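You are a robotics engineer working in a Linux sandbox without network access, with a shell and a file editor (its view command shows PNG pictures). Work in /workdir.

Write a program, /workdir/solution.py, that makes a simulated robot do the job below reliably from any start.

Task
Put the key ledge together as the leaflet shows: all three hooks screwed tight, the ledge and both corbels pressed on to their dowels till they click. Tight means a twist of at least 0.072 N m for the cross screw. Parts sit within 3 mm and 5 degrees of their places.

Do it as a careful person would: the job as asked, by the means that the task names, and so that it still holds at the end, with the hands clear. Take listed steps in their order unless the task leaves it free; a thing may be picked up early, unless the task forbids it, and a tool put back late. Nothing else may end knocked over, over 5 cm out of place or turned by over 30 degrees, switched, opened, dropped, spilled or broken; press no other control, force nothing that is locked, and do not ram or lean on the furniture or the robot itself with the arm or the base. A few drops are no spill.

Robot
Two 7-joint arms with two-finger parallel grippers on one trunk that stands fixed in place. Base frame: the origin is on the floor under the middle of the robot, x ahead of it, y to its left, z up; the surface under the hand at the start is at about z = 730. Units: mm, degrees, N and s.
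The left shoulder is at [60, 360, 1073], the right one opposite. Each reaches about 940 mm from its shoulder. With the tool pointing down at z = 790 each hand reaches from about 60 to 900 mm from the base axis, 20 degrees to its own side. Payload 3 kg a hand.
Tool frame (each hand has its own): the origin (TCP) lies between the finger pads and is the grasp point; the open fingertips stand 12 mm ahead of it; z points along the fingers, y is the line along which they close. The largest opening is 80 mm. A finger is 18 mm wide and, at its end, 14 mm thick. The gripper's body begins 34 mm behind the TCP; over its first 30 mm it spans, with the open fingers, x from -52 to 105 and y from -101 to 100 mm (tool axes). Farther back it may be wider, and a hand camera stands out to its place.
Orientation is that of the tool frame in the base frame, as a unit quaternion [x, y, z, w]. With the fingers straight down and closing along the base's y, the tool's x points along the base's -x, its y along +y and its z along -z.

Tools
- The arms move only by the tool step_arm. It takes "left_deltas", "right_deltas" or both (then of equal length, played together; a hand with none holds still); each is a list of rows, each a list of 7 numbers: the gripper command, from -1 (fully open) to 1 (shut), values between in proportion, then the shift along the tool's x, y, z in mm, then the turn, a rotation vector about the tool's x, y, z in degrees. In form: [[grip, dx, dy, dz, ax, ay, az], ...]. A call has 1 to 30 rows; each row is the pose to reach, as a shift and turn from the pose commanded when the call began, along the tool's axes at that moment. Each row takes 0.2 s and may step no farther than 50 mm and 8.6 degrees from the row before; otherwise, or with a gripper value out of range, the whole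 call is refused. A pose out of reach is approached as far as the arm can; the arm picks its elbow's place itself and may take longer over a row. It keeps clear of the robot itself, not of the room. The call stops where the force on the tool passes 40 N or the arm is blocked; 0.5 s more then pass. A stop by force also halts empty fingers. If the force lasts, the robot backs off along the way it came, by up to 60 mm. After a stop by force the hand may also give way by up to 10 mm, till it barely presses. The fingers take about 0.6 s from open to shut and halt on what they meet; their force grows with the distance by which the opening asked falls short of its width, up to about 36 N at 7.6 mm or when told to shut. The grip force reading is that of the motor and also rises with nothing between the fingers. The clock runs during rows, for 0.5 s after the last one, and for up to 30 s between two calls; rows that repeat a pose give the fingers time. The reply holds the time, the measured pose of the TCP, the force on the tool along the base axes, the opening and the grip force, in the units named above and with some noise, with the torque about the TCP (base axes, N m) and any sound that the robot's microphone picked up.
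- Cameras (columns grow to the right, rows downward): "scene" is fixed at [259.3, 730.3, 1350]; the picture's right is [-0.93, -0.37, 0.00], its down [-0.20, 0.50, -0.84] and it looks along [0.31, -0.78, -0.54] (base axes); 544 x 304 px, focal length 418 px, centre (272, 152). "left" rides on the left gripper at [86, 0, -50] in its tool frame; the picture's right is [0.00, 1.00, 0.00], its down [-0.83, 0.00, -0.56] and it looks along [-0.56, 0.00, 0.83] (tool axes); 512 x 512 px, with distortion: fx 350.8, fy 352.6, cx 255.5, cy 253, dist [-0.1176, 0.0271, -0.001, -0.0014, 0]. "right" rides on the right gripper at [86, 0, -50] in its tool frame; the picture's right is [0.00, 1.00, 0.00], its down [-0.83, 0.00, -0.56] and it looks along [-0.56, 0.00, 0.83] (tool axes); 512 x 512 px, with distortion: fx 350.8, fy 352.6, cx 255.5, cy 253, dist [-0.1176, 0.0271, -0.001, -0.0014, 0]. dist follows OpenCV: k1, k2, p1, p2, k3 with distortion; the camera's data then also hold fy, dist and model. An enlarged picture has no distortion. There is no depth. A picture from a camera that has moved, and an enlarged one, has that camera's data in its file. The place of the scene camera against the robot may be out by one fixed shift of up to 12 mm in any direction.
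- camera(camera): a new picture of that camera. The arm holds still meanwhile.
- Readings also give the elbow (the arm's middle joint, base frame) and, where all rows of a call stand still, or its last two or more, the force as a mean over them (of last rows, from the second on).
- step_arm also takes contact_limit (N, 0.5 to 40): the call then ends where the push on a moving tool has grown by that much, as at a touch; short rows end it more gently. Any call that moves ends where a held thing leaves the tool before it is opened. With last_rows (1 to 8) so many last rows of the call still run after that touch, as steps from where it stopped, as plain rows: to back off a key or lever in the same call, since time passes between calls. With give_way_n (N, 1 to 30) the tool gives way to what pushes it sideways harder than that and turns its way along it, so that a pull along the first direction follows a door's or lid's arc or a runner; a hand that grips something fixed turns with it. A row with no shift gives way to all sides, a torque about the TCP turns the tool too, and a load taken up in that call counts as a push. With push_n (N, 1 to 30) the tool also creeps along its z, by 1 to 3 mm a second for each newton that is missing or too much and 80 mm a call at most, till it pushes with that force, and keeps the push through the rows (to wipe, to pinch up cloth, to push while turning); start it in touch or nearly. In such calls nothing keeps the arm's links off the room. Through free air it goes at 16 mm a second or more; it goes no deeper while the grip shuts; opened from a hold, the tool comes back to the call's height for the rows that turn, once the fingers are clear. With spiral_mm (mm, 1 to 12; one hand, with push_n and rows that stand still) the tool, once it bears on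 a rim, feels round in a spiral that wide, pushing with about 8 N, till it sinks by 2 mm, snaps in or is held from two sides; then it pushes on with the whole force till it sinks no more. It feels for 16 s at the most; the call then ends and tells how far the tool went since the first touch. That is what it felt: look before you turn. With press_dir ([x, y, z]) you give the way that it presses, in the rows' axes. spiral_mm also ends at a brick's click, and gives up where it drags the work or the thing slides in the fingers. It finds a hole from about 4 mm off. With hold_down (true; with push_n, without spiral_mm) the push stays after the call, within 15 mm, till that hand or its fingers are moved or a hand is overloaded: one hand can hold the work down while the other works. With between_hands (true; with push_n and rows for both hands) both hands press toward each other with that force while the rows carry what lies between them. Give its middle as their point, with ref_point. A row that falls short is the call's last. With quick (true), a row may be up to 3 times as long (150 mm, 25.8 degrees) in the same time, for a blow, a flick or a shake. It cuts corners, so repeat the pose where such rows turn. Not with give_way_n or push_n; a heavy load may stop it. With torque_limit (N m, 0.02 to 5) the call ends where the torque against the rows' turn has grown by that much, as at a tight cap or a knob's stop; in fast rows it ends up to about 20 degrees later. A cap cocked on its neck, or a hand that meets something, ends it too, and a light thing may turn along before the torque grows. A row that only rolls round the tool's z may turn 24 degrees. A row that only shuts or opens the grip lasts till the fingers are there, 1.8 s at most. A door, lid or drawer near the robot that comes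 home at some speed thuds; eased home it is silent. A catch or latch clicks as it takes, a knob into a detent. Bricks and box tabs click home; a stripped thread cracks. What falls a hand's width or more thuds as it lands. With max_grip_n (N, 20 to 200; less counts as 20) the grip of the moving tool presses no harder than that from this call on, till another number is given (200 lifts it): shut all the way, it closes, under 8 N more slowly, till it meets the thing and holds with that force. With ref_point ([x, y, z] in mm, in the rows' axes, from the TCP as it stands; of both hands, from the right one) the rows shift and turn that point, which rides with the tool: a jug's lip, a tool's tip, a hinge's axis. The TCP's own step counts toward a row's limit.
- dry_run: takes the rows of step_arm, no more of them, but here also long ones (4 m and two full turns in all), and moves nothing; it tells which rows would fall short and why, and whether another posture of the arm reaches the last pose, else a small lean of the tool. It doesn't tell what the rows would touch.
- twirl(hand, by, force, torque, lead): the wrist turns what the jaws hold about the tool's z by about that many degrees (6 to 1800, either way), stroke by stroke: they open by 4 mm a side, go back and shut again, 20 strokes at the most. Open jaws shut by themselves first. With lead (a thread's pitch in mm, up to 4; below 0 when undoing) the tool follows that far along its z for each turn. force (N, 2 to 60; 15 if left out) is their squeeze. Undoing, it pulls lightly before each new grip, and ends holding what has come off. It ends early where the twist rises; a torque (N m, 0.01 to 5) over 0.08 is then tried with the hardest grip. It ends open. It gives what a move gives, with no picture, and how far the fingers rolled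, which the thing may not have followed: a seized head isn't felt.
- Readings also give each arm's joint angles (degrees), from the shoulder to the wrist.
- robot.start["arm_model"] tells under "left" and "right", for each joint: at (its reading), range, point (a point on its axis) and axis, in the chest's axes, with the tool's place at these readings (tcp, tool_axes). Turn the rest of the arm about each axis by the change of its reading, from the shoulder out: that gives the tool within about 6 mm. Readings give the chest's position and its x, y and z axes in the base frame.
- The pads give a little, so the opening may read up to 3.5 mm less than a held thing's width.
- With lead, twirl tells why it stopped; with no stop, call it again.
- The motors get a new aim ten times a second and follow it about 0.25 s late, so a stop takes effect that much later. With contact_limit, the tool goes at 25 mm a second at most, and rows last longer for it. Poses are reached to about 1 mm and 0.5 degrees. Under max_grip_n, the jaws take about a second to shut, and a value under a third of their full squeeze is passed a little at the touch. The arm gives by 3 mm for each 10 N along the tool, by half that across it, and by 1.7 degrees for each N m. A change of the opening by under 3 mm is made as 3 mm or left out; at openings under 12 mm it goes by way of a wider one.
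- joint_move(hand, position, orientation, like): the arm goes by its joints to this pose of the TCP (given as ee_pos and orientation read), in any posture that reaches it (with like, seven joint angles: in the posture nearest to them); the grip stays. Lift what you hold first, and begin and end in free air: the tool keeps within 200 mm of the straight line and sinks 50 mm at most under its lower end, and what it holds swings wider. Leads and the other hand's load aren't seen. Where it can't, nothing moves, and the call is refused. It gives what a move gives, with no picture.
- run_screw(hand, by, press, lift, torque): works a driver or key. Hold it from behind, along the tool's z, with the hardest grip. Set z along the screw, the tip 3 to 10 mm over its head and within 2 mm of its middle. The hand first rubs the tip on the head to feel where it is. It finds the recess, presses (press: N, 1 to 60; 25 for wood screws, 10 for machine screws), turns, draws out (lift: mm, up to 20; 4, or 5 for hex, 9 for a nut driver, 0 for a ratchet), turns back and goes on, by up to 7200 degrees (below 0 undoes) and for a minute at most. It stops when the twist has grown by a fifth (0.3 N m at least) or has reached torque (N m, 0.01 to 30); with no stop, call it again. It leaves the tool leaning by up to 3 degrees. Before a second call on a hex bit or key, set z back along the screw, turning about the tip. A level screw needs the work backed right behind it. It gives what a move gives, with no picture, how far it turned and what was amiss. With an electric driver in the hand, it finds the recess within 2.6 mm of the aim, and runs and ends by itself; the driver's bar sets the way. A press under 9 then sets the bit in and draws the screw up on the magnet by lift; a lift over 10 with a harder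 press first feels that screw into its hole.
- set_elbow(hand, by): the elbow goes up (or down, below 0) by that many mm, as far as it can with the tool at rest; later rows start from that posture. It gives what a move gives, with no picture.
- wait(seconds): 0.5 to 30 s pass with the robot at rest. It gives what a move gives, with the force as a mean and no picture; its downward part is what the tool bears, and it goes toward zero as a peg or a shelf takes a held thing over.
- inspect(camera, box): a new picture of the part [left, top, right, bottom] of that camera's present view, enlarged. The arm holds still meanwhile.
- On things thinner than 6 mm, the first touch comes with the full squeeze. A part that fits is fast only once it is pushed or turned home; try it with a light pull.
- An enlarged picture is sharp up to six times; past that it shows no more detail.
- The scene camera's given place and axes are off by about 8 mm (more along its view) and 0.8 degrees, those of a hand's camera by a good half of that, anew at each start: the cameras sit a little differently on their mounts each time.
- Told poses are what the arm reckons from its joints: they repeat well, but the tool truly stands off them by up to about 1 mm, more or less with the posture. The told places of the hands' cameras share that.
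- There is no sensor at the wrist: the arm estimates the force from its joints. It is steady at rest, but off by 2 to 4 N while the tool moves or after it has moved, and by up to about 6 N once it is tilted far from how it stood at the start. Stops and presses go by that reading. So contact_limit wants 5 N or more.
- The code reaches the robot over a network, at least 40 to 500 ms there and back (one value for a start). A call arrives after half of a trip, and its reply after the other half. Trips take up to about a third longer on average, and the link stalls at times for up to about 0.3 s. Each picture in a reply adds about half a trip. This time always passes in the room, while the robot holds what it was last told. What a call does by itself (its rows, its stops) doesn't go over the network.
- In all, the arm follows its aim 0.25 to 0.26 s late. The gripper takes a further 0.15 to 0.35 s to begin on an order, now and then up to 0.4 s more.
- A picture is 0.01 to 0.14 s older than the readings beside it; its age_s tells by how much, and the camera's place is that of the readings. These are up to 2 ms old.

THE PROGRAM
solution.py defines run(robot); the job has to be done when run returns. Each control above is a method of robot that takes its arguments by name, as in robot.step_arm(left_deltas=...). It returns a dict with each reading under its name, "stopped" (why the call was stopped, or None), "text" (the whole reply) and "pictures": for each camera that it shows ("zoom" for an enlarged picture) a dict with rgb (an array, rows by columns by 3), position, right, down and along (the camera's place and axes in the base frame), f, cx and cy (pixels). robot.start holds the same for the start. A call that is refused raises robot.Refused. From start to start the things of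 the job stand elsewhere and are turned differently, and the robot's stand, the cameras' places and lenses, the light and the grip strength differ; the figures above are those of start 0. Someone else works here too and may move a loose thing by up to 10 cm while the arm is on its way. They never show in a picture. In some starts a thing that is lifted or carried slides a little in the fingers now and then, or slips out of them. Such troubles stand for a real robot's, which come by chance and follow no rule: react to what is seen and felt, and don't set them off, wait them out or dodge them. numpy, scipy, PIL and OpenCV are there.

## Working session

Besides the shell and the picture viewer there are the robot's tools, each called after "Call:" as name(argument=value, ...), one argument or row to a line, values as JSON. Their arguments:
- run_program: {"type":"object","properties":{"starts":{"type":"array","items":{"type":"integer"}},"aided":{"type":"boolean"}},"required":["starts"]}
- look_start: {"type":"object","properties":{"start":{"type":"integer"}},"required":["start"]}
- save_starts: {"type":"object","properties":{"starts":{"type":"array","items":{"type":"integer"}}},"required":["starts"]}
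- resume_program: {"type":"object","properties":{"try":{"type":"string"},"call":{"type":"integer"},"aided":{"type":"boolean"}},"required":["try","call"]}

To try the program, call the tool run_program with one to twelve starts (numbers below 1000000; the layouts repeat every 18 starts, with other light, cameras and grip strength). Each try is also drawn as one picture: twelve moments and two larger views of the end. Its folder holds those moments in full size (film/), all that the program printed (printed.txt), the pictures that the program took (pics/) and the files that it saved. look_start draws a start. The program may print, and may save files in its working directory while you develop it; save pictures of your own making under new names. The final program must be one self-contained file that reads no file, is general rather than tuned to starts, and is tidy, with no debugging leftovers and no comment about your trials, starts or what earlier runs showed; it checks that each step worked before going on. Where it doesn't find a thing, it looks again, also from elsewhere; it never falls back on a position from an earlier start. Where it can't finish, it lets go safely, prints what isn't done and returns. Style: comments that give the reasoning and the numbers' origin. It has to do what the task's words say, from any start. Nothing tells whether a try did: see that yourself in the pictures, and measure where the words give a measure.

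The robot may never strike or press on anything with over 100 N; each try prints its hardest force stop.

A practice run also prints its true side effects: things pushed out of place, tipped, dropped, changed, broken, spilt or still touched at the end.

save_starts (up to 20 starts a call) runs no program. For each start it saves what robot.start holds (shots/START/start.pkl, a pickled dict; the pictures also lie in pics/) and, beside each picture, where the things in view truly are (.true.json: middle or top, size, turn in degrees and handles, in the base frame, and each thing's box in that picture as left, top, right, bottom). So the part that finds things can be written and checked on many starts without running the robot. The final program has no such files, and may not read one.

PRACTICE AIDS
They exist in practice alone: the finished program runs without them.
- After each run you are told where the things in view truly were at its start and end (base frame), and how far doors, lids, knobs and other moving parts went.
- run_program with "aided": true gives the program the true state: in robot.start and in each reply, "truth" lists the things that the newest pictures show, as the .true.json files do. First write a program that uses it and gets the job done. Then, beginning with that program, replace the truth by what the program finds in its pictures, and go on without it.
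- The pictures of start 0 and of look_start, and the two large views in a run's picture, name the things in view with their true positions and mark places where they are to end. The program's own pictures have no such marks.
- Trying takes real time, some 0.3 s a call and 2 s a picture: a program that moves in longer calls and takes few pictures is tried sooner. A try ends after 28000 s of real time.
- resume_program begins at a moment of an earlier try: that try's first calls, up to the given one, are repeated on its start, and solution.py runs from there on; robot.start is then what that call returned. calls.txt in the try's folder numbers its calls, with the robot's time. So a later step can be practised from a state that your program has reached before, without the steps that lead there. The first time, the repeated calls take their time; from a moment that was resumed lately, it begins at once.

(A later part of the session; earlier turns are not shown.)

```bash
cd /workdir; cat src/j_job.py
```

```text
# -------------------------------------------------------------------- the job

SCREW_TORQUE = 0.15
PRESS_FORCE = 28     # push fits take 24 N at the most
MOST_STEPS, MOST_TURNS = 50, 7  # the job has 14 steps; the rest is for trying again
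HANDLE_GRASP = frame((0, 0, DRIVER_BALANCE), rot(Y, -90))
BUTT_GRASP = frame((0, 0, DRIVER_BUTT + 33), rot(Z, 180))  # the butt rests against the palm

HOOK_SEATS = [frame((x, y, BOARD_TOP - POCKET_DEPTH)) for x, y in POCKETS]
SCREW_SEATS = [frame(hole) for hole in SCREW_HOLES]
SEATS = {HOOKS: HOOK_SEATS, SCREWS: SCREW_SEATS, CORBELS: [frame((*seat, BOARD_TOP)) for seat in CORBEL_SEATS],
         LEDGES: [frame((*LEDGE_SEAT, BOARD_TOP))]}


def handover_pose(worker):
    """Of the screwdriver between the hands: its butt points up toward the hand that works it."""
    z = unit((0, -worker.side, -1))
    y = -worker.side * X
    return frame((520, -80 * worker.side, 890) - DRIVER_BALANCE * z, np.array([np.cross(y, z), y, z]).T)


def crookedness(tools, place, kind):
    """A push fit goes home only under a straight push: from an upright hand, midway between the dowels."""
    return (lean_of(tools) / 25) ** 2 + (np.linalg.norm((tools - place)[:, :2, 3], axis=1) / (kind.shape.size / 8)) ** 2


class Job(Porter):

    def __init__(self, robot):
        super().__init__(robot)
        self.tight = set()
        self.focus = None  # the part being worked on
        self.driver_home = None
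        self.driver_out = False
        self.silent = {}   # parts that were pressed on without a click, and how often they were pressed again

    def parts(self, kind):
        return [part for part in self.bench.parts if part.kind is kind]

    def on_seat(self, kind, seat):
        return next((part for part in self.parts(kind)
                     if part.seat is not None and np.linalg.norm((part.seat - seat)[:2, 3]) < 10), None)

    # ---- mounting

    def next_part(self, kind, turn):
        """A loose part and a free seat. Both are paired from left to right, which keeps the ways short."""
        loose = sorted((part for part in self.parts(kind) if part.seat is None and not part.lost),
                       key=lambda part: -part.pose[1, 3])
        seats = [seat for seat in SEATS[kind] if not self.on_seat(kind, seat)]
        if not loose:
            raise Trouble(f'no loose {kind.name} is in sight')
        return loose[turn % len(loose)], seats[turn % len(loose)]

    def bring(self, part, seat, hover):
        """Fetches a part and holds it near its seat, shifted by hover (board axes).
        Gives the hand, and the seat with the turn that suits it."""
        bench = self.bench
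        self.focus = part

        def fuss(tools):
            """An upright hand sees the seat best and presses straightest. From
            behind a hook's curl the camera sees neither its plate nor its hole."""
            if part.kind in (CORBELS, LEDGES):
                return crookedness(tools, bench.board @ seat, part.kind)
            return np.where(tools[:, :3, 0] @ bench.board[:3, 0] < 0, np.inf, (lean_of(tools) / 25) ** 2)

        hand = self.fetch(part, self.station(part, bench.board @ seat, fuss=fuss))
        seat = spun(seat, (inv(bench.board) @ hand.leg.target)[:3, 1])
        tool = lambda shift: bench.board @ shifted(seat, shift) @ inv(hand.hold)
        self.travel(hand, tool(hover + 20 * Z))
        views = []
        for stop in (hover, hover * Z):
            views.append(hand.picture())
            self.locate_board(views, apply(bench.board, seat[:3, 3]))
            self.measure_load(hand)
            if bench.relief(part).room(apply(tool(0 * Z), finger_points(hand.gap))) < -1 or lean_of(tool(0 * Z)) > 60:
                raise Trouble(f'the {part.kind.name} has slid too far in the fingers')
            hand.move(shifted(tool(stop), Z * max(hand.aim[2, 3] - tool(stop)[2, 3], 0)), tool(stop), step=12, settle=3)
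        return hand, seat

    def lower(self, hand, target, start, end, step=0.7):
        """Lets the load down on its target from height start till it touches; gives its height then."""
        tool = target @ inv(hand.hold)
        hand.move(shifted(tool, start * Z), step=8)
        hand.trim(tool)
        miss = hand.pose[:3, 3] - tool[:3, 3]
        hand.touch((end - start) * Z, 5, step)
        hand.call('wait', seconds=0.5)
        DEBUG('lowered', miss, hand.pose[:3, 3] - tool[:3, 3], hand.read('force'))
        return hand.pose[2, 3] - tool[2, 3]

    def misfit(self, hand, part, seat, slack):
        """The pose of a part against its seat, as the hand sees it from where it is and from a side."""
        bench = self.bench
        views, middle = [], apply(bench.board @ seat, part.shape.middle)
        swung = [(frame(middle, rot(Z, turn)) @ frame(-middle) @ hand.aim, turn) for turn in (75, -75, 50, -50, 25, -25)]
        swung = [tool for tool, turn in sorted(swung, key=lambda pair: hand.strain(pair[0]) - abs(pair[1]) / 15)]
        for tool in [None, *islice((tool for tool in swung if next(self.routes(hand, tool), None)), 1)]:
            if tool is not None:
                self.travel(hand, tool)
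            self.locate_board([hand.picture()], middle)
            view = hand.zoom(apply(bench.board @ seat, part.shape.corners), 12)
            view.tool = inv(bench.board) @ view.tool  # the arm's error differs between the two
            views.append(view)
        others = [(shape, inv(bench.board) @ pose) for shape, pose in bench.solids(part)]
        match = max((refine(views, part.shape, start, slack, reaches, others)
                     for start, reaches in ((seat, FINE[1:]), (shifted(seat, 2 * Z), (4,) + FINE))), key=lambda match: match.share)
        DEBUG('misfit', part.kind.name, (inv(seat) @ match.pose)[:3, 3], turn_vector(inv(seat) @ match.pose), match.share, view=views[-1], show=[(part.shape, match.pose)])
        part.pose, part.lost = bench.board @ match.pose, match.share < 0.6
        if part.lost:
            raise Trouble(f"the {part.kind.name} isn't at its seat")
        return inv(seat) @ match.pose

    def mount_hook(self, turn):
        """The pocket is only 0.6 mm larger than the hook all round. So the hook goes in tipped, its lowest
        corner about 2 mm from both walls; it is slid into the pocket's corner and then falls flat."""
        hook, seat = self.next_part(HOOKS, turn)
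        side = np.copysign(1, hook.pose[1, 3])  # the hand leans toward its own shoulder
        corner, inward = np.array([-HOOK_END, side * HOOK_SIDE, 0]), np.array([1.7, -side * 1.4, 0])
        tipped = lambda share: seat @ frame(corner + share * inward, rot(Y, -6) @ rot(X, -side * 10)) @ frame(-corner)
        hand, _ = self.bring(hook, tipped(1), 14 * Z)
        for share in (1, 1.9, 2.8):
            height = self.lower(hand, self.bench.board @ tipped(share), 6, -3)
            if height < 0.7 * POCKET_DEPTH:
                break
            hand.move(shifted(hand.aim, 3 * Z))
        hand.move(shifted(self.bench.board @ tipped(-0.9) @ inv(hand.hold), height * Z), step=1)
        self.release(hand, 45)
        misfit = self.misfit(hand, hook, seat, (2, 2, 2, 4, 4, 3))
        # With one end on the rim it would be tipped by 3.6 degrees.
        if misfit[2, 3] > 1.9 or angle(misfit[:3, 2], Z) > 1.8 or np.linalg.norm(misfit[:2, 3]) > 2:
            raise Trouble("the hook isn't down in its pocket")
        hook.seat = seat

    def hole_seen(self, hand, seat):
        """The seat of a screw as the hook's hole shows it, for the hook has some play in its pocket."""
        bench = self.bench
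        hook = self.on_seat(HOOKS, seat @ frame(-HOOK_HOLE * np.linalg.inv(seat[:3, :3]) @ X))
        place = bench.place_of(hook)
        view = hand.zoom(apply(place, box_corners((-6, 24), (-9, 9), (0, HOOK_PLATE))), 8)
        others = [(hand.load.shape, view.tool @ hand.hold)] if hand.load else []
        match = refine([view], HOOK, place, [1.5, 1.5, 0.5, 0.2, 0.2, 1], FINE[1:] + (0.4,), others)
        DEBUG('hole', (match.pose - place)[:3, 3], match.share, view=view, show=[(HOOK, match.pose)] + others)
        if match.share < 0.5:
            hook.pose, hook.seat = place, None
            raise Trouble('a hook has left its pocket')
        hole = (HOOK_HOLE, 0, HOOK_PLATE)
        return shifted(bench.board @ seat, apply(match.pose, hole) - apply(place, hole)), view

    def insert_screw(self, turn):
        screw, seat = self.next_part(SCREWS, turn)
        hand, seat = self.bring(screw, seat, (SCREW_DROP + 10) * Z)
        target, _ = self.hole_seen(hand, seat)
        for _ in range(5):
            if self.lower(hand, target, SCREW_DROP + 3, -4) < SCREW_DROP - 6:
                break
            # The tip stands on the plate. As both are at one height, one picture tells how far it is from the hole.
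            self.measure_load(hand)
            hole, view = self.hole_seen(hand, seat)
            tip = apply(view.tool, hand.hold[:3, 3])
            seen = view.on_level(view.project(tip), hole[2, 3] + SCREW_DROP)[0]
            target = shifted(hole, (tip - seen) * (1, 1, 0))
            DEBUG('tip', seen - hole[:3, 3])
            self.back_off(hand, 4)
        else:
            raise Trouble("the screw doesn't find its hole")
        self.release(hand, 45)
        misfit = self.misfit(hand, screw, seat, (1, 1, 2, 1, 1, 0.01))
        if np.linalg.norm(misfit[:2, 3]) > 3 or misfit[2, 3] > 4:
            raise Trouble("the screw isn't in its hole")
        screw.seat = seat

    def press(self, hand, force, way=24):
        hand.play([shifted(hand.aim, -k * Z) for k in range(1, way + 1)], contact_limit=force)

    def press_on(self, kind, turn):
        """Presses a corbel or the ledge on to its dowels till it clicks."""
        part, seat = self.next_part(kind, turn)
        # The ledge passes the corbels with 1 mm to spare, so it comes in from behind.
        hand, seat = self.bring(part, seat, (DOWEL_HEIGHT + 8) * Z + 14 * X * (kind is LEDGES))
        target, clicks = self.bench.board @ seat, hand.clicks
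        height = lambda: (hand.pose @ hand.hold - target)[2, 3]
        if self.lower(hand, target, DOWEL_HEIGHT + 3, -1, 1.2) > DOWEL_HEIGHT / 2:
            self.press(hand, PRESS_FORCE / 2)  # the dowels' tapered ends draw the loose board into line
            DEBUG('nudged', height())
        if height() > DOWEL_HEIGHT / 2:
            hand.play([hand.aim] * 3, push_n=PRESS_FORCE, spiral_mm=6, press_dir=list(hand.aim[:3, :3].T @ -Z))
            DEBUG('spiralled', height())
        if hand.clicks == clicks and height() > DOWEL_HEIGHT / 2:
            raise Trouble(f"the {kind.name} doesn't find its dowels")
        if hand.clicks == clicks:
            self.press(hand, PRESS_FORCE)
        DEBUG('pressed', (hand.pose @ hand.hold - target)[:3, 3], hand.read('force'), hand.clicks - clicks)
        self.release(hand, 45)
        if hand.clicks == clicks:
            misfit = self.misfit(hand, part, seat, (2, 2, 3, 2, 2, 2))
            if misfit[2, 3] > 4.5 or abs(misfit[0, 3]) > 3 or turn_between(misfit, frame()) > 4:
                raise Trouble(f"the {kind.name} isn't on its dowels")
            self.silent[part] = 0
        part.seat = seat

    def press_home(self, part, turn):
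        """Takes a new, straight grip on a part that sits on its dowels without having clicked, and presses harder."""
        self.focus, place = part, self.bench.place_of(part)
        self.silent[part] += 1
        part.pose = place
        station = self.station(part, place, fuss=lambda tools: 4 * crookedness(tools, place, part.kind))
        leg = self.leg = self.reachable(legs(part.kind, station, station, self.hands, list), part)
        hand, clicks = leg.hand, leg.hand.clicks
        if not self.grip(part, leg):
            raise Trouble(f"the {part.kind.name} isn't at its seat")
        try:
            self.press(hand, PRESS_FORCE + 3 * self.silent[part])
        finally:
            self.release(hand, 45)
        DEBUG('pressed home', hand.clicks - clicks)
        if hand.clicks > clicks:
            del self.silent[part]

    # ---- the screwdriver

    def hand_over(self, giver, taker, worker):
        """Passes the screwdriver between a hand that holds it by the side and the worker, which holds it from behind."""
        driver, place = giver.load, handover_pose(worker)
        grasp, giver_grasp = (BUTT_GRASP, HANDLE_GRASP) if taker is worker else (HANDLE_GRASP, BUTT_GRASP)
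        self.park(taker)
        spin = spun(place, (place @ giver_grasp)[:3, 1] * np.sign(giver.hold[1, 1]))
        self.travel(giver, spin @ inv(giver.hold))
        self.measure_load(giver)
        giver.move(spin @ inv(giver.hold))
        taker.open()
        taker.move(place @ grasp @ frame(-160 * Z), place @ grasp @ frame(-70 * Z), settle=3)
        pose = spun(giver.pose @ giver.hold, place[:3, 1])
        view = taker.zoom(apply(pose, DRIVER.corners))
        match = refine([view], DRIVER, pose, [2, 2, 2, 1, 1, 1], (4,) + FINE, giver.body)
        DEBUG('handover', (match.pose - pose)[:3, 3], angle(match.pose[:3, 2], pose[:3, 2]), match.share, view=view, show=[(DRIVER, match.pose)])
        if match.share < 0.45 or not giver.holding:
            raise Trouble("the screwdriver isn't seen in the other hand")
        pose = spun(match.pose, place[:3, 1])
        tool = pose @ grasp
        taker.move(tool @ frame(-40 * Z), step=15)
        taker.touch(40 * tool[:3, 2], 10, 4)
        DEBUG('taker at', (inv(tool) @ taker.pose)[:3, 3])
        taker.shut()
        taker.load, taker.leg = driver, giver.leg._replace(hand=taker, grasp=grasp, width=32)
        taker.hold = squared(inv(taker.pose) @ pose, grasp)
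        DEBUG('taken', taker.gap, taker.read('force'), giver.read('force'))
        if not taker.holding:
            taker.load = None
            raise Trouble("the other hand didn't get the screwdriver")
        giver.open(60)
        giver.load = None
        giver.move(giver.aim @ frame(-110 * Z), step=25)
        self.park(giver)

    def driving_pose(self, hand, tip, point, twist=0):
        """The upright tool pose that puts the bit's tip (tool frame) at a point. The camera
        looks from the side, where no hook hides the screw."""
        tool = min((frame(point - upright(yaw) @ tip, upright(yaw)) for yaw in (-90, 90)), key=hand.strain)
        return frame(point, rot(Z, twist)) @ frame(-point) @ tool

    def take_driver(self):
        """Has the screwdriver put into the hand that reaches all screws best, and gives that hand."""
        driver = self.focus = self.parts(DRIVERS)[0]
        holder = next((hand for hand in self.hands if hand.load is driver), None)
        self.driver_out = True
        if holder and holder.hold[2, 2] > 0.9:
            # Each stint of turning tips the handle a little farther between the pads; a new grip sets it straight.
            if np.linalg.norm(apply(holder.hold, DRIVER_TIP * Z)[:2]) > 4.5:
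                self.hand_over(holder, self.other(holder), holder)
                self.hand_over(self.other(holder), holder, holder)
            return holder
        heads = [apply(self.bench.board, seat[:3, 3]) + SCREW_LENGTH * Z for seat in SCREW_SEATS]
        tip = (DRIVER_TIP - BUTT_GRASP[2, 3]) * Z
        # The right hand picks the screwdriver up, so the left gets it with less ado.
        worker = min(self.hands, key=lambda hand: (hand is self.right) * 1.0 + max(
            hand.strain(self.driving_pose(hand, tip, head + 20 * Z)) for head in heads))
        giver = self.other(worker)
        if not holder:
            if driver.lost:
                raise Trouble("the screwdriver isn't in sight")
            if self.driver_home is None:
                self.driver_home = driver.pose
            place = handover_pose(worker)
            across = (place @ HANDLE_GRASP)[:3, :3]
            goal = Station(DRIVERS, [place], self.hands, self.bench.relief(driver), lambda tools: np.where(
                np.einsum('nij,ij->n', tools[:, :3, :3], across) > 1 + 2 * np.cos(np.radians(11)), 0, np.inf))
            goal.costs[self.hands.index(worker)] = np.inf
            holder = self.fetch(driver, goal)
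        self.hand_over(holder, worker, worker)
        return worker

    def aim_driver(self, hand, seat, twist):
        """Sets the tip 8.5 mm over a seated screw's head; the head stands up to 5 mm higher."""
        bench = self.bench
        tip = lambda: apply(hand.hold, DRIVER_TIP * Z)
        over = lambda place, height, twist=0: self.driving_pose(
            hand, tip(), place[:3, 3] + Z * (SCREW_DROP + 4 + height), twist)
        self.travel(hand, over(bench.board @ seat, 45))
        self.measure_load(hand)
        self.locate_board([hand.picture()], apply(bench.board, seat[:3, 3]))
        hand.move(over(bench.board @ seat, 45), over(bench.board @ seat, 24), step=15, settle=3)
        place, view = self.hole_seen(hand, seat)
        hook = bench.board @ frame(seat[:3, 3] + (-HOOK_HOLE, 0, SCREW_DROP - HOOK_PLATE))
        match = max((refine([view], SCREW, shifted(place, -sunk * Z), [0.5, 0.5, 1.5, 0.5, 0.5, 0.01], FINE[2:] + (0.3,),
                            [(HOOK, hook), (BOARD, bench.board), (DRIVER, view.tool @ hand.hold)])
                     for sunk in (0, 2.5, 5)), key=lambda match: match.share)
        DEBUG('head', (match.pose - place)[:3, 3], match.share, 'tip', tip(), view=view, show=[(SCREW, match.pose)])
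        if match.share < 0.5:
            screw = self.on_seat(SCREWS, seat)
            screw.pose, screw.seat, screw.lost = place, None, True
            raise Trouble('a screw has left its hole')
        tool = over(place, 8.5, twist)
        hand.move(over(place, 24, twist), tool, step=8)
        hand.trim(tool)

    def tighten(self, turn):
        """A screw takes six turns, and one stint of run_screw makes about two. Each stint
        starts at another angle, as the bit is slow to find the recess from some."""
        n = next(n for n in range(len(SCREW_SEATS)) if n not in self.tight)
        for stint in range(9):
            hand = self.take_driver()
            self.make_way(hand)
            self.aim_driver(hand, SCREW_SEATS[n], 22 * (stint % 3))
            reply = hand.call('run_screw', hand=hand.name, by=7200, press=10, lift=4, torque=SCREW_TORQUE)
            hand.aim = hand.pose
            tip = apply(inv(self.bench.board @ SCREW_SEATS[n]) @ hand.pose @ hand.hold, DRIVER_TIP * Z)
            DEBUG('driven', tip, attitude(hand.pose))
            hand.move(shifted(hand.aim, 30 * Z), step=6)
            hand.raise_elbow()
            # The twist must have risen with the head down on the plate; the bit then ends 2 mm over the plate.
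            if 'twist has' in reply['text'] and tip[2] < SCREW_DROP + 4:
                self.tight.add(n)
                return
            if reply['stopped']:
                DEBUG('odd stop', reply['stopped'])
        raise Trouble("the screw doesn't get tight")

    def return_driver(self, turn):
        driver = self.focus = self.parts(DRIVERS)[0]
        home = self.driver_home
        hand = next((hand for hand in self.hands if hand.load is driver), None)
        if hand and hand.hold[2, 2] > 0.9:
            self.hand_over(hand, self.other(hand), hand)
            hand = self.other(hand)
        if hand:
            self.put(hand, spun(hand.leg.source, hand.leg.source[:3, 1] * np.sign(hand.hold[1, 1])))
        elif driver.lost:
            raise Trouble("the screwdriver isn't in sight")
        at_home = lambda: np.linalg.norm((driver.pose - home)[:3, 3]) < 20 and angle(driver.pose[:3, 2], home[:3, 2]) < 12
        if not at_home():
            hand = self.fetch(driver, self.station(driver, home))
            self.put(hand, hand.leg.target)
        if hand:
            match = self.sight(hand, driver, driver.pose, [4, 4, 1.5, 3, 3, 4])
            driver.pose, driver.lost = match.pose, match.share < 0.5
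        if driver.lost or not at_home():
            raise Trouble("the screwdriver isn't back in its place")
        self.driver_out = False

    # ---- the order of things

    def to_do(self):
        """What is left, in the leaflet's order, as pairs of words and the step that does one piece of it."""
        if self.bench is None or not self.bench.parts:
            return [('find the kit and put it together', lambda turn: self.survey())]
        loose = lambda kind: sum(part.seat is None for part in self.parts(kind))
        steps = [(loose(HOOKS), f'set {loose(HOOKS)} hook(s) into the pockets', self.mount_hook),
                 (loose(SCREWS), f'put {loose(SCREWS)} screw(s) in', self.insert_screw),
                 (len(self.tight) < 3, f'tighten {3 - len(self.tight)} screw(s)', self.tighten),
                 *((tries < 3, f'press a {part.kind.name} home', partial(self.press_home, part))
                   for part, tries in self.silent.items()),
                 (loose(CORBELS), f'press {loose(CORBELS)} corbel(s) on', partial(self.press_on, CORBELS)),
                 (loose(LEDGES), 'press the ledge on', partial(self.press_on, LEDGES))]
        steps = [(words, step) for left, words, step in steps if left]
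        if self.driver_out:
            steps.insert(int(bool(steps) and steps[0][1] == self.tighten), ('put the screwdriver back', self.return_driver))
        return steps

    def free_hands(self):
        """Gets the hands away from the work, and puts back what they hold but for the screwdriver."""
        for hand in self.hands:
            hand.aim = hand.pose
            part = hand.load
            if part and not hand.holding:
                part.pose, part.lost, hand.load = hand.pose @ hand.hold, True, None
            if not hand.load and hand.gap < 70:
                hand.open(max(hand.gap, hand.leg.width if hand.leg else 0) + 8)
            if hand.pose[2, 3] < self.bench.mat[2, 3] + 130:
                with suppress(Trouble):
                    self.back_off(hand, 30 if hand.load else 60)
                hand.aim = hand.pose
        for hand in self.hands:
            if hand.load and hand.load.kind is not DRIVERS:
                self.put(hand, hand.leg.source, measure=False)

    def recover(self, turn):
        """Frees the hands and looks at the bench again."""
        where = [] if self.focus is None else [apply(self.focus.pose, self.focus.shape.middle)]
        where = [apply(hand.pose @ hand.hold, hand.load.shape.middle) for hand in self.hands
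                 if hand.load and not hand.holding] + where
        self.free_hands()
        if where:
            self.look_round(where[0])
        if any(part.lost for part in self.bench.parts):
            self.look_everywhere(turn)
        for screw, seat in product(self.parts(SCREWS), SCREW_SEATS):  # it may have fallen into its hole
            if (screw.seat is None and not screw.lost and not self.on_seat(SCREWS, seat) and screw.pose[2, 2] > 0.95
                    and np.linalg.norm((screw.pose - self.bench.board @ seat)[:3, 3]) < 4):
                screw.seat = seat

    def work(self):
        """Does step after step. After a trouble it looks round and tries again, in another way if there is one."""
        turn = 0
        for _ in range(MOST_STEPS):
            if turn > MOST_TURNS or not self.to_do():
                break
            try:
                if turn and self.bench and self.bench.parts:
                    self.recover(turn)
                self.leg = None
                self.to_do()[0][1](turn)
                turn, self.failed = 0, []
                DEBUG('DONE', self.to_do()[0][0] if self.to_do() else 'all')
            except Exception as trouble:
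                print(f'Trouble: {trouble}.')
                DEBUG('TROUBLE', trouble, trouble=trouble)
                turn += 1
                if self.leg and not (isinstance(trouble, Slip) and turn < 3):  # a slip is seldom the grasp's fault
                    self.failed.append(self.leg)

    def clear_away(self):
        """Leaves the hands empty and clear of the work, whether the job is done or not."""
        if self.bench is None:
            return
        for _ in range(3):
            with suppress(Exception):
                self.free_hands()
                if any(hand.load for hand in self.hands):
                    self.return_driver(0)
                for hand in self.hands:
                    self.park(hand)
                return


def run(robot):
    job = Job(robot)
    job.work()
    job.clear_away()
    left = [words for words, _ in job.to_do()] + [f'no click was heard from a {part.kind.name}' for part in job.silent]
    print('Not done: ' + '; '.join(left) + '.' if left else 'The key ledge is put together.')
```

```bash
cd /workdir; cat dev/mc.py; cat dev/bn.py; cat dev/fake.py; cat dev/lg.sh
```

```text
import sys; exec(open('/workdir/dev/p2.py').read().split("if __name__")[0])
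name,N=sys.argv[1],int(sys.argv[2]); kind=KINDS[name]; rng=np.random.default_rng(1); fails=[]; total=0
def prepared(s):
    job=load(s); rest(job); b=job.bench
    for k in (HOOKS,SCREWS):
        for p,seat in zip(job.parts(k),SEATS[k]):
            if k is HOOKS and kind is not HOOKS or k is SCREWS and kind in (CORBELS,DRIVERS) : p.seat=seat
    if kind in (HOOKS,SCREWS,CORBELS): job.parts(kind)[1].seat=SEATS[kind][0]
    part=job.parts(kind)[0]
    if kind is DRIVERS: goal=job.station(part,part.pose)
    else: goal=goal_of(job,part,SEATS[kind][1])
    return job,part,goal
def sample(job,part):
    b=job.bench; relief=b.relief(part)
    for _ in range(1000):
        spot=apply(b.mat,(rng.uniform(-200,100),rng.uniform(-260,260),0)); r=kind.rests[{SCREWS:1,DRIVERS:0}.get(kind,rng.integers(len(kind.rests)))]
        R=resting(r,rng.uniform(0,360)); pose=relief.settle(kind.shape,frame(spot-R@kind.shape.middle,R))
        if apply(pose,kind.shape.corners)[:,2].min()-relief.height(apply(pose,(0,0,-38) if kind is DRIVERS else kind.shape.middle))<1.5 and pose[2,3]<770+30*(kind is CORBELS): return pose
plain=relays
if __name__=='__main__':
  for s in map(int,sys.argv[3:]):
    job,part,goal=prepared(s); b=job.bench; memo=list(plain(kind,b.free_spots(part),job.hands,b.relief(part),[])); relays=lambda *a: memo
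    for _ in range(N):
        part.pose=pose=sample(job,part); part.lost=False; total+=1
        try: job.next_leg(part,goal,[])
        except Trouble: fails.append(1); m=inv(b.mat)@pose; print(s,name,apply(m,kind.shape.middle).round(),'z',m[:3,2].round(1),'up',m[2,:3].round(1),'free',int(np.isfinite(job.station(part,pose).costs).sum()))
  print(name,len(fails),'of',total)
import glob,pickle,sys,time
last=[None]
def DEBUG(*a,**k): last[0]=a
exec(''.join(open(f).read() for f in sorted(glob.glob('/workdir/src/[a-z]_*.py'))))
np.set_printoptions(suppress=True,precision=1,linewidth=200)
KINDS={k.name:k for k in (HOOKS,SCREWS,CORBELS,LEDGES,DRIVERS)}
def load(s):
    d=pickle.load(open(f'/workdir/benches/{s}.pkl','rb'))
    class Rb: start=d['start']
    job=Job(Rb); b=job.bench=Bench(d['mat'],d['board']); b.leaflet=d['leaflet']; b.parts=[Part(KINDS[n],p) for n,p in d['parts']]
    return job
# crude offline stand-in for the robot, to catch logic errors: python3 dev/fake.py START [slip_at_call ...]
import sys, os, json, pickle, shutil
sys.path.insert(0,'/workdir'); s=int(sys.argv[1]); SLIPS=[int(a) for a in sys.argv[2:]]
d=f'/tmp/fake_start{s}'; shutil.rmtree(d,ignore_errors=True); os.makedirs(d); os.chdir(d)
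import solution as S
from solution import *
rng=np.random.default_rng(s)
def truth(s):
    p=f'/workdir/runs/022_start{s}/views.pkl'
    if os.path.exists(p): return pickle.load(open(p,'rb'))['truth']
    seen={}
    for c in ['scene','left','right']:
        for t in json.load(open(f'/workdir/shots/{s}/pics/000_{c}.true.json'))['things']: seen[(t['name'],tuple(t['centre']))]=t
    return list(seen.values())
class Fake:
    class Refused(Exception): pass
    def __init__(f):
        f.start=pickle.load(open(f'/workdir/shots/{s}/start.pkl','rb')); T=truth(s); f.t=0; f.grips=0
        f.B=B=frame([t for t in T if t['name']=='back board'][0]['centre'][:2]+[738]); f.fixed=[(MAT,B),(BOARD,B),(LEAFLET,B@frame((190,0,-8)))]
        f.ground=Relief(730,f.fixed[:2],[],[]); f.things=[[LEDGES,B@frame((120,0,0))],[DRIVERS,B@frame((-4,-290,12),resting(DRIVERS.rests[0],0))]]
        for k,n in ((HOOKS,3),(SCREWS,3),(CORBELS,2)):
            L=[t for t in T if t['name'].split()[-1]==k.name]
            L+=[dict(centre=apply(B,(-100,-170-40*i,0)),yaw=0,tilt=0) for i in range(n-len(L))]
            for t in L:
                R=resting(k.rests[1 if t['tilt']>75 else 0],t['yaw']+90+(160 if k is SCREWS else 0)); f.things.append([k,f.ground.settle(k.shape,frame(np.array(t['centre'])-R@k.shape.middle,R))])
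        f.h={n:Hand(f,n,dict(f.start)) for n in ('left','right')}
        for h in f.h.values(): h.T,h.g,h.thing,h.age=h.pose,80,None,0; h.q=h.read('joint angles')
    def reply(f,stopped=None,pictures={},text=''):
        r=dict(stopped=stopped,heard='snap'*('click' in text),text=text+(f'stopped: {stopped}' if stopped else ''),time=round(f.t,1),pictures=pictures)
        for n,h in f.h.items(): r.update({n+'_ee_pos':h.T[:3,3].tolist(),n+'_orientation':Rotation.from_matrix(h.T[:3,:3]).as_quat().tolist(),n+'_finger_gap':h.g,n+'_force':[0,0,0],n+'_joint angles':h.q.tolist()})
        return r
    def floor(f,th):
        k,p=th
        for seat in SEATS.get(k,()):
            if np.linalg.norm((f.B@seat-p)[:2,3])<(5 if k is HOOKS else 2.5): return (apply(p,k.shape.corners)[:,2].min() if k is HOOKS else p[2,3])-(f.B@seat)[2,3]
        if k is SCREWS and any(np.linalg.norm((f.B@seat-p)[:2,3])<9 for seat in SEATS[k]): return p[2,3]-758
        return f.ground.room(apply(p,k.shape.skin))
    def drop(f,h,scatter=False):
        th=h.thing; h.thing=None
        if any(o.thing is th for o in f.h.values()): return
        if scatter:
            th[1]=frame(th[1][:3,3]+rng.normal(0,15,3),resting(th[0].rests[0 if th[0] in (LEDGES,DRIVERS) else rng.integers(2)],rng.uniform(0,360)))
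            if abs(th[1][0,3]-f.B[0,3])<85: th[1][0,3]=f.B[0,3]-200
        if th[0] is HOOKS and th[1][2,2]>.96: th[1]=min([frame(th[1][:3,3],swing(th[1][:3,2],Z)@th[1][:3,:3])]+[shifted(f.B@s_,Z) for s_ in SEATS[HOOKS] if np.linalg.norm((f.B@s_-th[1])[:2,3])<3],key=lambda p:p[2,3])
        th[1]=shifted(th[1],-Z*f.floor(th)); log('   FAKE dropped',th[0].name,th[1][:3,3]-f.B[:3,3],th[1][2,:3])
    def step_arm(f,contact_limit=None,push_n=None,**kw):
        n='left' if 'left_deltas' in kw else 'right'; h=f.h[n]; rows=np.array(kw[n+'_deltas']); T0=h.T; prev=frame(); f.t+=.7+.2*len(rows)
        assert len(rows)<=30
        for r in rows:
            N=nudge(r[1:])
            if np.linalg.norm((N-prev)[:3,3])>50 or turn_between(N,prev)>8.6: raise f.Refused('row too long')
            prev=N; old=h.T; h.T=T0@N; want=40*(1-r[0])
            h.q=h.arm.follow(h.q,h.T); h.arm.wall=f.B[1,3]-600; m=h.arm.margins(h.q,h.T,100)
            if m.min()<-6: log('   FAKE BUG margin',n,h.q,m); return f.reply('blocked')
            if h.thing:
                h.thing[1]=h.T@h.rel; low=f.floor(h.thing)
                if push_n: low=-low
                if low<-.3 and h.T[2,3]<old[2,3] or push_n:
                    h.T=shifted(h.T,-f.floor(h.thing)*Z); h.thing[1]=h.T@h.rel; return f.reply('contact',text='sound: a click\n'*bool(push_n or (contact_limit or 0)>20))
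                h.age+=1
                if h.age==22 and f.grips in SLIPS: f.drop(h,True); h.g=0; return f.reply('the held thing left the tool')
                if want>h.g: f.drop(h); h.g=want
            elif want<h.g:
                for th in f.things:
                    p=apply(inv(h.T)@th[1],th[0].shape.skin); m=(abs(p[:,0])<8.7)&(p[:,2]>-6.4)&(p[:,2]<12)&(abs(p[:,1])<h.g/2)
                    if m.any() and np.ptp(p[m,1])>want:
                        h.thing,h.g,h.age=th,np.ptp(p[m,1])-.5,0; h.rel=inv(h.T)@th[1]; f.grips+=1
                        if th[0] is LEDGES:
                            a=max((h.rel[:3,k]*np.sign(h.rel[1,k]) for k in (0,2)),key=lambda v:v[1]); h.rel=frame(R=swing(a,Y))@h.rel; p=apply(h.rel,LEDGE.corners); h.rel=shifted(h.rel,-Y*(p[:,1].max()+p[:,1].min())/2); h.g=np.ptp(p[:,1])-.2
                        break
                else: h.g=want
            else: h.g=want
            low=f.ground.room(apply(h.T,np.vstack([finger_points(h.g),PALM_POINTS])))
            if low<0: h.T=shifted(h.T,-low*Z); return f.reply('contact' if contact_limit else 'force')
        return f.reply()
    def set_elbow(f,hand,by): h=f.h[hand]; h.q=h.arm.raised(h.q); f.t+=1.5; return f.reply()
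    def wait(f,seconds): f.t+=seconds; return f.reply()
    def run_screw(f,hand,**kw):
        f.t+=60; tip=apply(f.h[hand].thing[1],DRIVER_TIP*Z); th=min(f.things,key=lambda t:np.linalg.norm(t[1][:3,3]-tip)+100*(t[0] is not SCREWS)); log('   FAKE tip',tip-th[1][:3,3])
        low=738+20-18; th[1][2,3]=max(low,th[1][2,3]-3); h=f.h[hand]; h.T=shifted(h.T,Z*(th[1][2,3]+19-tip[2])); h.thing[1]=h.T@h.rel
        return f.reply(FAKE_TIGHT if th[1][2,3]==low else None,text='turned: 800\n')
    def camera(f,camera,box=None):
        h=f.h[camera]; C=h.T@h.mount; p={**f.start['pictures'][camera],'position':C[:3,3],'right':C[:3,0],'down':C[:3,1],'along':C[:3,2]}; f.t+=.3
        if box:
            k=512/(box[2]-box[0]); p.update(f=p['f']*k,fy=p['fy']*k,cx=(p['cx']-box[0])*k,cy=(p['cy']-box[1])*k,dist=np.zeros(5))
        im=p['rgb']=np.full((512,512,3),(200,170,120),np.uint8); v=View(p,h.T,h.mount,h.g)
        m=np.mgrid[0:512,0:512][::-1].reshape(2,-1).T[::1]; m=np.stack(np.meshgrid(np.arange(0,512,4),np.arange(0,512,4)),-1).reshape(-1,2)
        q=apply(inv(f.B),v.on_level(m,738)); blue=((q[:,0]>-157)&(q[:,0]<147)&(abs(q[:,1])<337)).reshape(128,128)
        w=cv2.GaussianBlur(cv2.resize(blue.astype(np.float32),(512,512)),(0,0),14 if box else 3)[...,None]; im[:]=im*(1-w)+w*np.array((110,130,190))
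        items=f.fixed+[(k.shape,p_) for k,p_ in f.things]
        for sh,po in items+[(PADS[a],h.T@frame(a*h.g/2*Y)) for a in (1,-1)]:
            pts,tan=v.visible(sh,po,[o for o in items if o[1] is not po and o[0] is not MAT and np.linalg.norm(o[1][:3,3]-po[:3,3])<(o[0].size+sh.size)/2+60]+v.fingers if sh.pieces else ())
            e=np.stack([apply(po,pts+k*sh.spacing*tan) for k in (-.5,.5)],1)
            if len(e): cv2.polylines(im,list(np.rint(v.project(e)*16).astype(np.int32)),False,(30,30,30),1,cv2.LINE_AA,4)
        return f.reply(pictures={'zoom' if box else camera:p})
    def inspect(f,camera,box): return f.camera(camera,box)
FAKE_TIGHT='the twist has grown'
f=Fake(); S.run(f)
print(s,'FAKE END',[(k.name[0],(p[:3,3]-f.B[:3,3]).round().tolist()) for k,p in f.things]); os.system('grep -E "TROUBLE|Error|BUG|^ +[0-9]+ end" log.txt | cut -c1-200')
#!/bin/bash
# lg.sh run start [from_t to_t]
sed -e "s,stops so far: [0-9]*\, the hardest at [0-9]* N,," -e 's/^ *[0-9]* //' -e 's/ contact: the push on the tool grew by/ contact/' -e 's/(the readings are from after the stop)//' -e 's/; the commanded pose is now the measured one//' -e 's/  */ /g' -e 's/\[ /[/g' -e 's/ \]/]/g' /workdir/runs/$1_start$2/log.txt | sed -e "s,hardest press of base\, trunk or arm so far: [0-9]* N |,," -e "s,stops so far: [0-9]*,," -e "s,\] *|* *$,]," | grep -v "\] *$ " | grep -v -E "^ \[[0-9]+ [a-z_]+ t=[0-9.None]*\] *$" | awk -v a=${3:-0} -v b=${4:-99999} '/^t[0-9]+ /{t=substr($1,2)+0} t>=a&&t<=b' | cut -c1-${W:-230}
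```

```bash
cd /workdir; for d in runs/02[346]_start*; do echo "$d: $(grep -h TROUBLE $d/log.txt | sed 's/.*TROUBLE //' | cut -c1-48 | tr '\n' '|' | cut -c1-260)"; done; grep -h "found screw" runs/02[346]_start*/log.txt | awk '{t=substr($2,2)+0; if (t>200) print}' | cut -c1-120 | head -40
```

```text
runs/023_start0: 
runs/023_start1: 
runs/023_start10: the hook doesn't go into its pocket |the right hand has lost its load |the hook doesn't go into its pocket |the right arm didn't get there (stopped in row 3|the right hand has lost its load |the right arm didn't get there (out of reach) |the right hand has los
runs/023_start11: 
runs/023_start14: the right arm didn't get there (out of reach) |the right arm didn't get there (out of reach) |the right arm didn't get there (out of reach) |the right arm didn't get there (out of reach) |the right arm didn't get there (out of reach) |
runs/023_start15: the hook doesn't go into its pocket |the right hand has lost its load |
runs/023_start2: 
runs/023_start3: the hook doesn't go into its pocket |
runs/023_start5: no grasp is free for the hook |the hook doesn't go into its pocket |the hook doesn't go into its pocket |the left hand has lost its load |
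runs/023_start6: 
runs/023_start8: no grasp is free for the corbel |no grasp is free for the corbel |no grasp is free for the corbel |no grasp is free for the corbel |no grasp is free for the corbel |
runs/023_start9: the right hand has lost its load |
runs/024_start18: the left hand has lost its load |the hook isn't down in its pocket |the hook isn't down in its pocket |the right arm didn't get there (stopped in row 1|the left hand has lost its load |the right hand has lost its load |the left hand has lost its load |the left
runs/024_start22: the right arm didn't get there (stopped in row 1|the right arm didn't get there (stopped in row 1|the right arm didn't get there (stopped in row 2|the right arm didn't get there (stopped in row 5|the right arm didn't get there (stopped in row 5|the right arm d
runs/024_start23: the left hand has lost its load |
runs/024_start24: no grasp is free for the hook |the right hand has lost its load |the left hand has lost its load |no grasp is free for the screw |no grasp is free for the screw |no grasp is free for the screw |no grasp is free for the screw |no grasp is free for the screw |no
runs/024_start25: the left arm didn't get there (out of reach) |no grasp is free for the screwdriver |the left hand has lost its load |the screwdriver isn't where it was |the left hand has lost its load |the left hand has lost its load |no grasp is free for the screwdriver |no 
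runs/024_start26: no grasp is free for the hook |the left hand has lost its load |the right arm didn't get there (stopped in row 6|the right arm didn't get there (stopped in row 4|the left hand has lost its load |the screwdriver doesn't sit in the hand as it sh|the right arm di
runs/024_start28: no grasp is free for the hook |
runs/024_start30: no grasp is free for the hook |no grasp is free for the hook |the right hand has lost its load |the right hand has lost its load |the right hand has lost its load |
runs/024_start31: the hook isn't down in its pocket |the screw doesn't get tight |
runs/024_start32: no grasp is free for the hook |the right arm didn't get there (stopped in row 1|the right arm didn't get there (stopped in row 7|the right arm didn't get there (stopped in row 8|the right arm didn't get there (stopped in row 8|the right arm didn't get there (s
runs/024_start34: the hook isn't down in its pocket |
runs/024_start35: the left hand has lost its load |the right arm didn't get there (stopped in row 5|the left hand has lost its load |
runs/026_start19: 
runs/026_start20: the left hand has lost its load |the left hand has lost its load |the left hand has lost its load |
runs/026_start21: the right arm didn't get there (stopped in row 8|the right arm didn't get there (stopped in row 2|the right arm didn't get there (stopped in row 3|the left arm didn't get there (stopped in row 5 |the right hand has no free way |the right arm can't go that way 
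runs/026_start22: the fingers didn't get the screw |
runs/026_start23: the right hand has lost its load |the hook doesn't sit in the hand as it should |the left hand has no free way |the left hand has no free way |
runs/026_start24: the left arm didn't get there (out of reach) |the left hand has no free way |the left hand has lost its load |the left hand has no free way |the left hand has no free way |the left hand has no free way |the left hand has no free way |the left hand has no free 
runs/026_start25: the right hand has lost its load |the right hand has lost its load |the right hand has lost its load |the right hand has lost its load |the left hand has lost its load |the right hand has lost its load |the right hand has lost its load |no grasp is free for th
runs/026_start26: the fingers met something beside the corbel |
runs/026_start27: the right hand has lost its load |no grasp is free for the screw |no grasp is free for the screw |no grasp is free for the screw |no grasp is free for the screw |no grasp is free for the screw |no grasp is free for the screw |no grasp is free for the screw |
runs/026_start29: the left hand has no free way |the left hand has no free way |
runs/026_start32: the right hand has no free way |the left hand has no free way |the left hand has no free way |
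runs/026_start33: the right hand has lost its load |
  913 t663 found screw [543.64 -79.29 750.61] [-0.  0.  1.] 
 1091 t856 found screw [ 560.81 -224.75  750.92] [-0.  0.  1.] 
  689 t500 found screw [564.11  92.88 743.23] [-0.98 -0.01  0.19] 
  726 t506 found screwdriver [549.36   5.69 743.19] [-1.   -0.   -0.06] 
 1519 t1358 found screwdriver [526.6  -49.51 765.42] [-0.98  0.12  0.16] 
 1555 t1410 found screwdriver [524.85 -30.   751.76] [-1.   -0.   -0.02] 
 1647 t1529 found screwdriver [524.8  -65.21 759.62] [-1.    0.    0.04] 
  376 t358 found screw [560.56  29.7  742.71] [-0.99  0.    0.14] 
  425 t426 found screw [ 548.18 -130.4   742.82] [-0.99  0.    0.14] 
  650 t627 found screwdriver [474.58 -14.06 744.43] [-0.96 -0.27 -0.03] 
  699 t688 found screwdriver [474.96 -14.63 744.83] [-0.96 -0.27 -0.02] 
  728 t729 found screwdriver [530.76  40.46 750.36] [-1.   -0.   -0.05] 
  753 t761 found screwdriver [549.69  -3.8  750.35] [-1.    0.   -0.06] 
 1172 t914 found screwdriver [513.98 -64.75 760.33] [-0.96  0.27  0.05] 
 1307 t1084 found screwdriver [645.05 -99.5  770.33] [-1.    0.   -0.03] 
  638 t639 found screwdriver [521.21  24.17 750.83] [-1.    0.   -0.06] 
 1913 t1525 found screwdriver [514.39  41.17 750.45] [-1.    0.   -0.06] 
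 1939 t1571 found screwdriver [517.15  39.01 750.2 ] [-1.    0.   -0.06] 
  442 t419 found screw [655.22  63.95 769.88] [-0.    0.01  1.  ] 
  436 t396 found screw [524.89 -57.51 749.75] [-0.01  0.01  1.  ] 
  612 t601 found screwdriver [468.77 108.73 742.97] [-1.    0.   -0.04] 
  554 t560 found screw [ 574.84 -138.2   751.16] [-0.  0.  1.] 
  721 t752 found screwdriver [348.55   2.19 742.06] [-1.   -0.   -0.05] 
 2241 t1845 found screwdriver [517.36  33.16 750.32] [-1.   -0.   -0.05] 
  491 t504 found screw [ 653.28 -239.48  742.34] [-0.95  0.27  0.15] 
  514 t538 found screw [ 653.14 -239.79  742.99] [-0.99  0.    0.14] 
  536 t572 found screw [ 653.08 -239.33  742.35] [-0.95  0.27  0.15] 
  561 t609 found screw [ 653.39 -239.43  742.13] [-0.95  0.27  0.15] 
  581 t643 found screw [ 653.38 -239.7   742.48] [-0.99  0.    0.15] 
  608 t680 found screw [ 653.42 -239.77  742.03] [-0.99  0.    0.15] 
  636 t717 found screw [ 653.21 -239.57  742.76] [-0.95  0.27  0.15] 
  515 t492 found screwdriver [ 685.1  -275.86  749.99] [-1.    0.   -0.06] 
```

```bash
cd /workdir; W=420 dev/lg.sh 026 27 420 545 | grep -v review | head -40; echo; W=420 dev/lg.sh 024 24 | grep -B3 -A3 "found screw" | tail -30
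```

```text
t420 gripped right 7.80 9 [-0.27 0.07 0.09] lean 0.00 [-0.2 -0.4 0.4]
t425 board [-0.79 1.19 -0.71] 0.08 0.99 456.00 
t425 load screw [-0.61 -0.12 0.76] [-0.36 -0.76 -0.] 1.00 7.80 #19
t429 board [-0. -0.12 0.41] 0.09 0.91 1032.00 
t429 load screw [-0.11 -0.01 0.08] [-0.06 -0.19 -0.] 1.00 7.80 #20
t432 hole [-0.02 0.1 0.34] 0.86 #21
 [207 step_arm t=440.6] stopped in row 29 (right hand): the force on the tool changed by as much as was asked
t442 lowered [-0.28 -0.16 15.97] [-0.08 0.14 -0.63] [0.5 -0.3 0.]
t446 board [0.12 -0.11 -0.11] 0.09 0.94 596.00 
t451 board [0.41 0.63 -0.66] 0.03 0.95 660.00 
t451 misfit screw [0.25 -0.04 0.] [-0.6 -0.81 0.] 1.00 #22
t451 DONE put 1 screw(s) in 
 TRUE hook(720,13,774)y-90t0 hook(720,-178,774)y-89t0 hook(721,-82,774)y-90t0 screw(733,12,756)y-102t0 ledge(865,-83,772)y-90t0 screw(614,-270,749)y113t0 corbel(850,218,765)y177t0 corbel(730,286,757)y128t0 screw(733,-83,756)y-25t0 board(744,-83,753)y-90t0 board(740,-83,741)y-90t0 screwd(740,-373,753)y0t0
t451 leg right True 0.25 0.36 [-0. 0. 27.4]
t458 sight screw [0.23 -0.47 -0.47] [-0. -0.08 -0.] 0.98 #23
t466 gripped right 7.80 9 [-0.11 -0.08 -0.2] lean 0.00 [-0.2 0. 2.1]
 [224 step_arm t=471.0] stopped in row 8 (right hand): the held thing left the tool
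t471 TROUBLE the right hand has lost its load 
 TRUE hook(720,13,774)y-90t0 hook(720,-178,774)y-89t0 hook(721,-82,774)y-90t0 screw(733,12,756)y-102t0 ledge(865,-83,772)y-90t0 screw(653,-240,741)y120t82 corbel(850,218,765)y177t0 corbel(730,286,757)y128t0 screw(733,-83,756)y-25t0 screwd(740,-373,753)y0t0 board(744,-83,753)y-90t0 board(740,-83,741)y-90t0
t492 board [0.05 -0.73 0.42] 0.03 0.96 3480.00 
t492 classify [655.44 -234.85 749.99] ['screw 0.73 91']
t504 classify [653.19 -239.59 741.08] ['screw 0.96 121']
t504 found screw [653.28 -239.48 742.34] [-0.95 0.27 0.15]
t504 TROUBLE no grasp is free for the screw 
 TRUE hook(720,13,774)y-90t0 hook(720,-178,774)y-89t0 hook(721,-82,774)y-90t0 screw(733,12,756)y-102t0 ledge(865,-83,772)y-90t0 screw(653,-240,741)y120t82 corbel(850,218,765)y177t0 corbel(730,286,757)y128t0 screw(733,-83,756)y-25t0 screwd(740,-373,753)y0t0 board(744,-83,753)y-90t0 board(740,-83,741)y-90t0
t525 board [0.05 0.05 -0.17] 0.04 0.97 3564.00 
t525 classify [655.44 -234.85 749.99] ['screw 0.77 99']
t538 classify [653.32 -239.53 740.78] ['screw 0.94 115']
t538 found screw [653.14 -239.79 742.99] [-0.99 0. 0.14]
t538 TROUBLE no grasp is free for the screw 
 TRUE hook(720,13,774)y-90t0 hook(720,-178,774)y-89t0 hook(721,-82,774)y-90t0 screw(733,12,756)y-102t0 ledge(865,-83,772)y-90t0 screw(653,-240,741)y120t82 corbel(850,218,765)y177t0 corbel(730,286,757)y128t0 screw(733,-83,756)y-25t0 screwd(740,-373,753)y0t0 board(744,-83,753)y-90t0 board(740,-83,741)y-90t0

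t104 found screw [510.33 -306.33 751.16] [0. 0. 1.]
t104 classify [467.81 -53.76 741.78] ['hook 0.71 422', 'screw 0.43 -9', 'corbel 0.30 -223']
t104 found hook [481.03 -52.88 759.07] [0. -0. 1.]
t104 classify [521.94 -116.65 749.8] ['hook 0.23 -326', 'screw 0.74 115', 'corbel 0.20 -346']
t116 classify [522.85 -116.42 750.1] ['screw 0.94 91']
t116 found screw [522.91 -116.24 751.17] [0. 0.01 1.]
t116 classify [468.13 -203.76 741.78] ['hook 0.70 389', 'screw 0.45 -0', 'corbel 0.29 -173', 'hook 0.38 -102', 'corbel 0.31 -191']
t116 found hook [480.71 -199.55 758.33] [-0.01 0. 1.]
t116 classify [497.48 99.3 749.75] ['hook 0.26 -270', 'screw 0.62 70', 'corbel 0.24 -260', 'hook 0.31 -178', 'corbel 0.29 -206']
t139 classify [495.42 100.29 749.46] ['screw 0.99 102']
t139 found screw [495.29 100.26 750.67] [0. 0.01 1.]
t139 classify [686.13 264.7 741.78] ['hook 0.29 -270', 'corbel 0.33 -177', 'hook 0.40 -78', 'corbel 0.78 490']
t139 found corbel [704.17 235.43 739.95] [-0.01 1. 0.]
t139 classify [758.39 144.86 749.68] ['hook 0.85 682', 'corbel 0.31 -200']
--
t346 review corbel [617.14 154.68 737.94] 0.91 1062.50 
t346 classify [560.64 24.44 749.76] ['screw 0.72 89']
t358 classify [559.21 29.71 742.03] ['screw 0.90 107']
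t358 found screw [560.56 29.7 742.71] [-0.99 0. 0.14]
t358 leg 0.85 0.03 0.80 0.03 
 [213 dry_run t=None] right hand would fall short: row 8, 9 (row 8: joint 7 at its end (1 is at the shoulder); short by 4.0 mm and 41.0 degrees; another posture of the arm reaches the last pose)
t363 leg 0.85 0.03 0.80 0.03 
--
t414 review corbel [617.14 154.68 737.94] 0.88 802.50 
t414 classify [542.99 -137.6 749.81] ['screw 0.70 85']
t426 classify [548.04 -130.61 741.75] ['screw 0.91 100']
t426 found screw [548.18 -130.4 742.82] [-0.99 0. 0.14]
t426 leg 1.23 0.00 0.80 0.42 
t432 sight screw [0.02 0.14 -0.09] [0.12 -0.1 -0.] 1.00 #15
t439 gripped right 7.90 9 [-0.43 0.12 -0.07] lean 0.00 [-0.1 0.1 -0.6]
```

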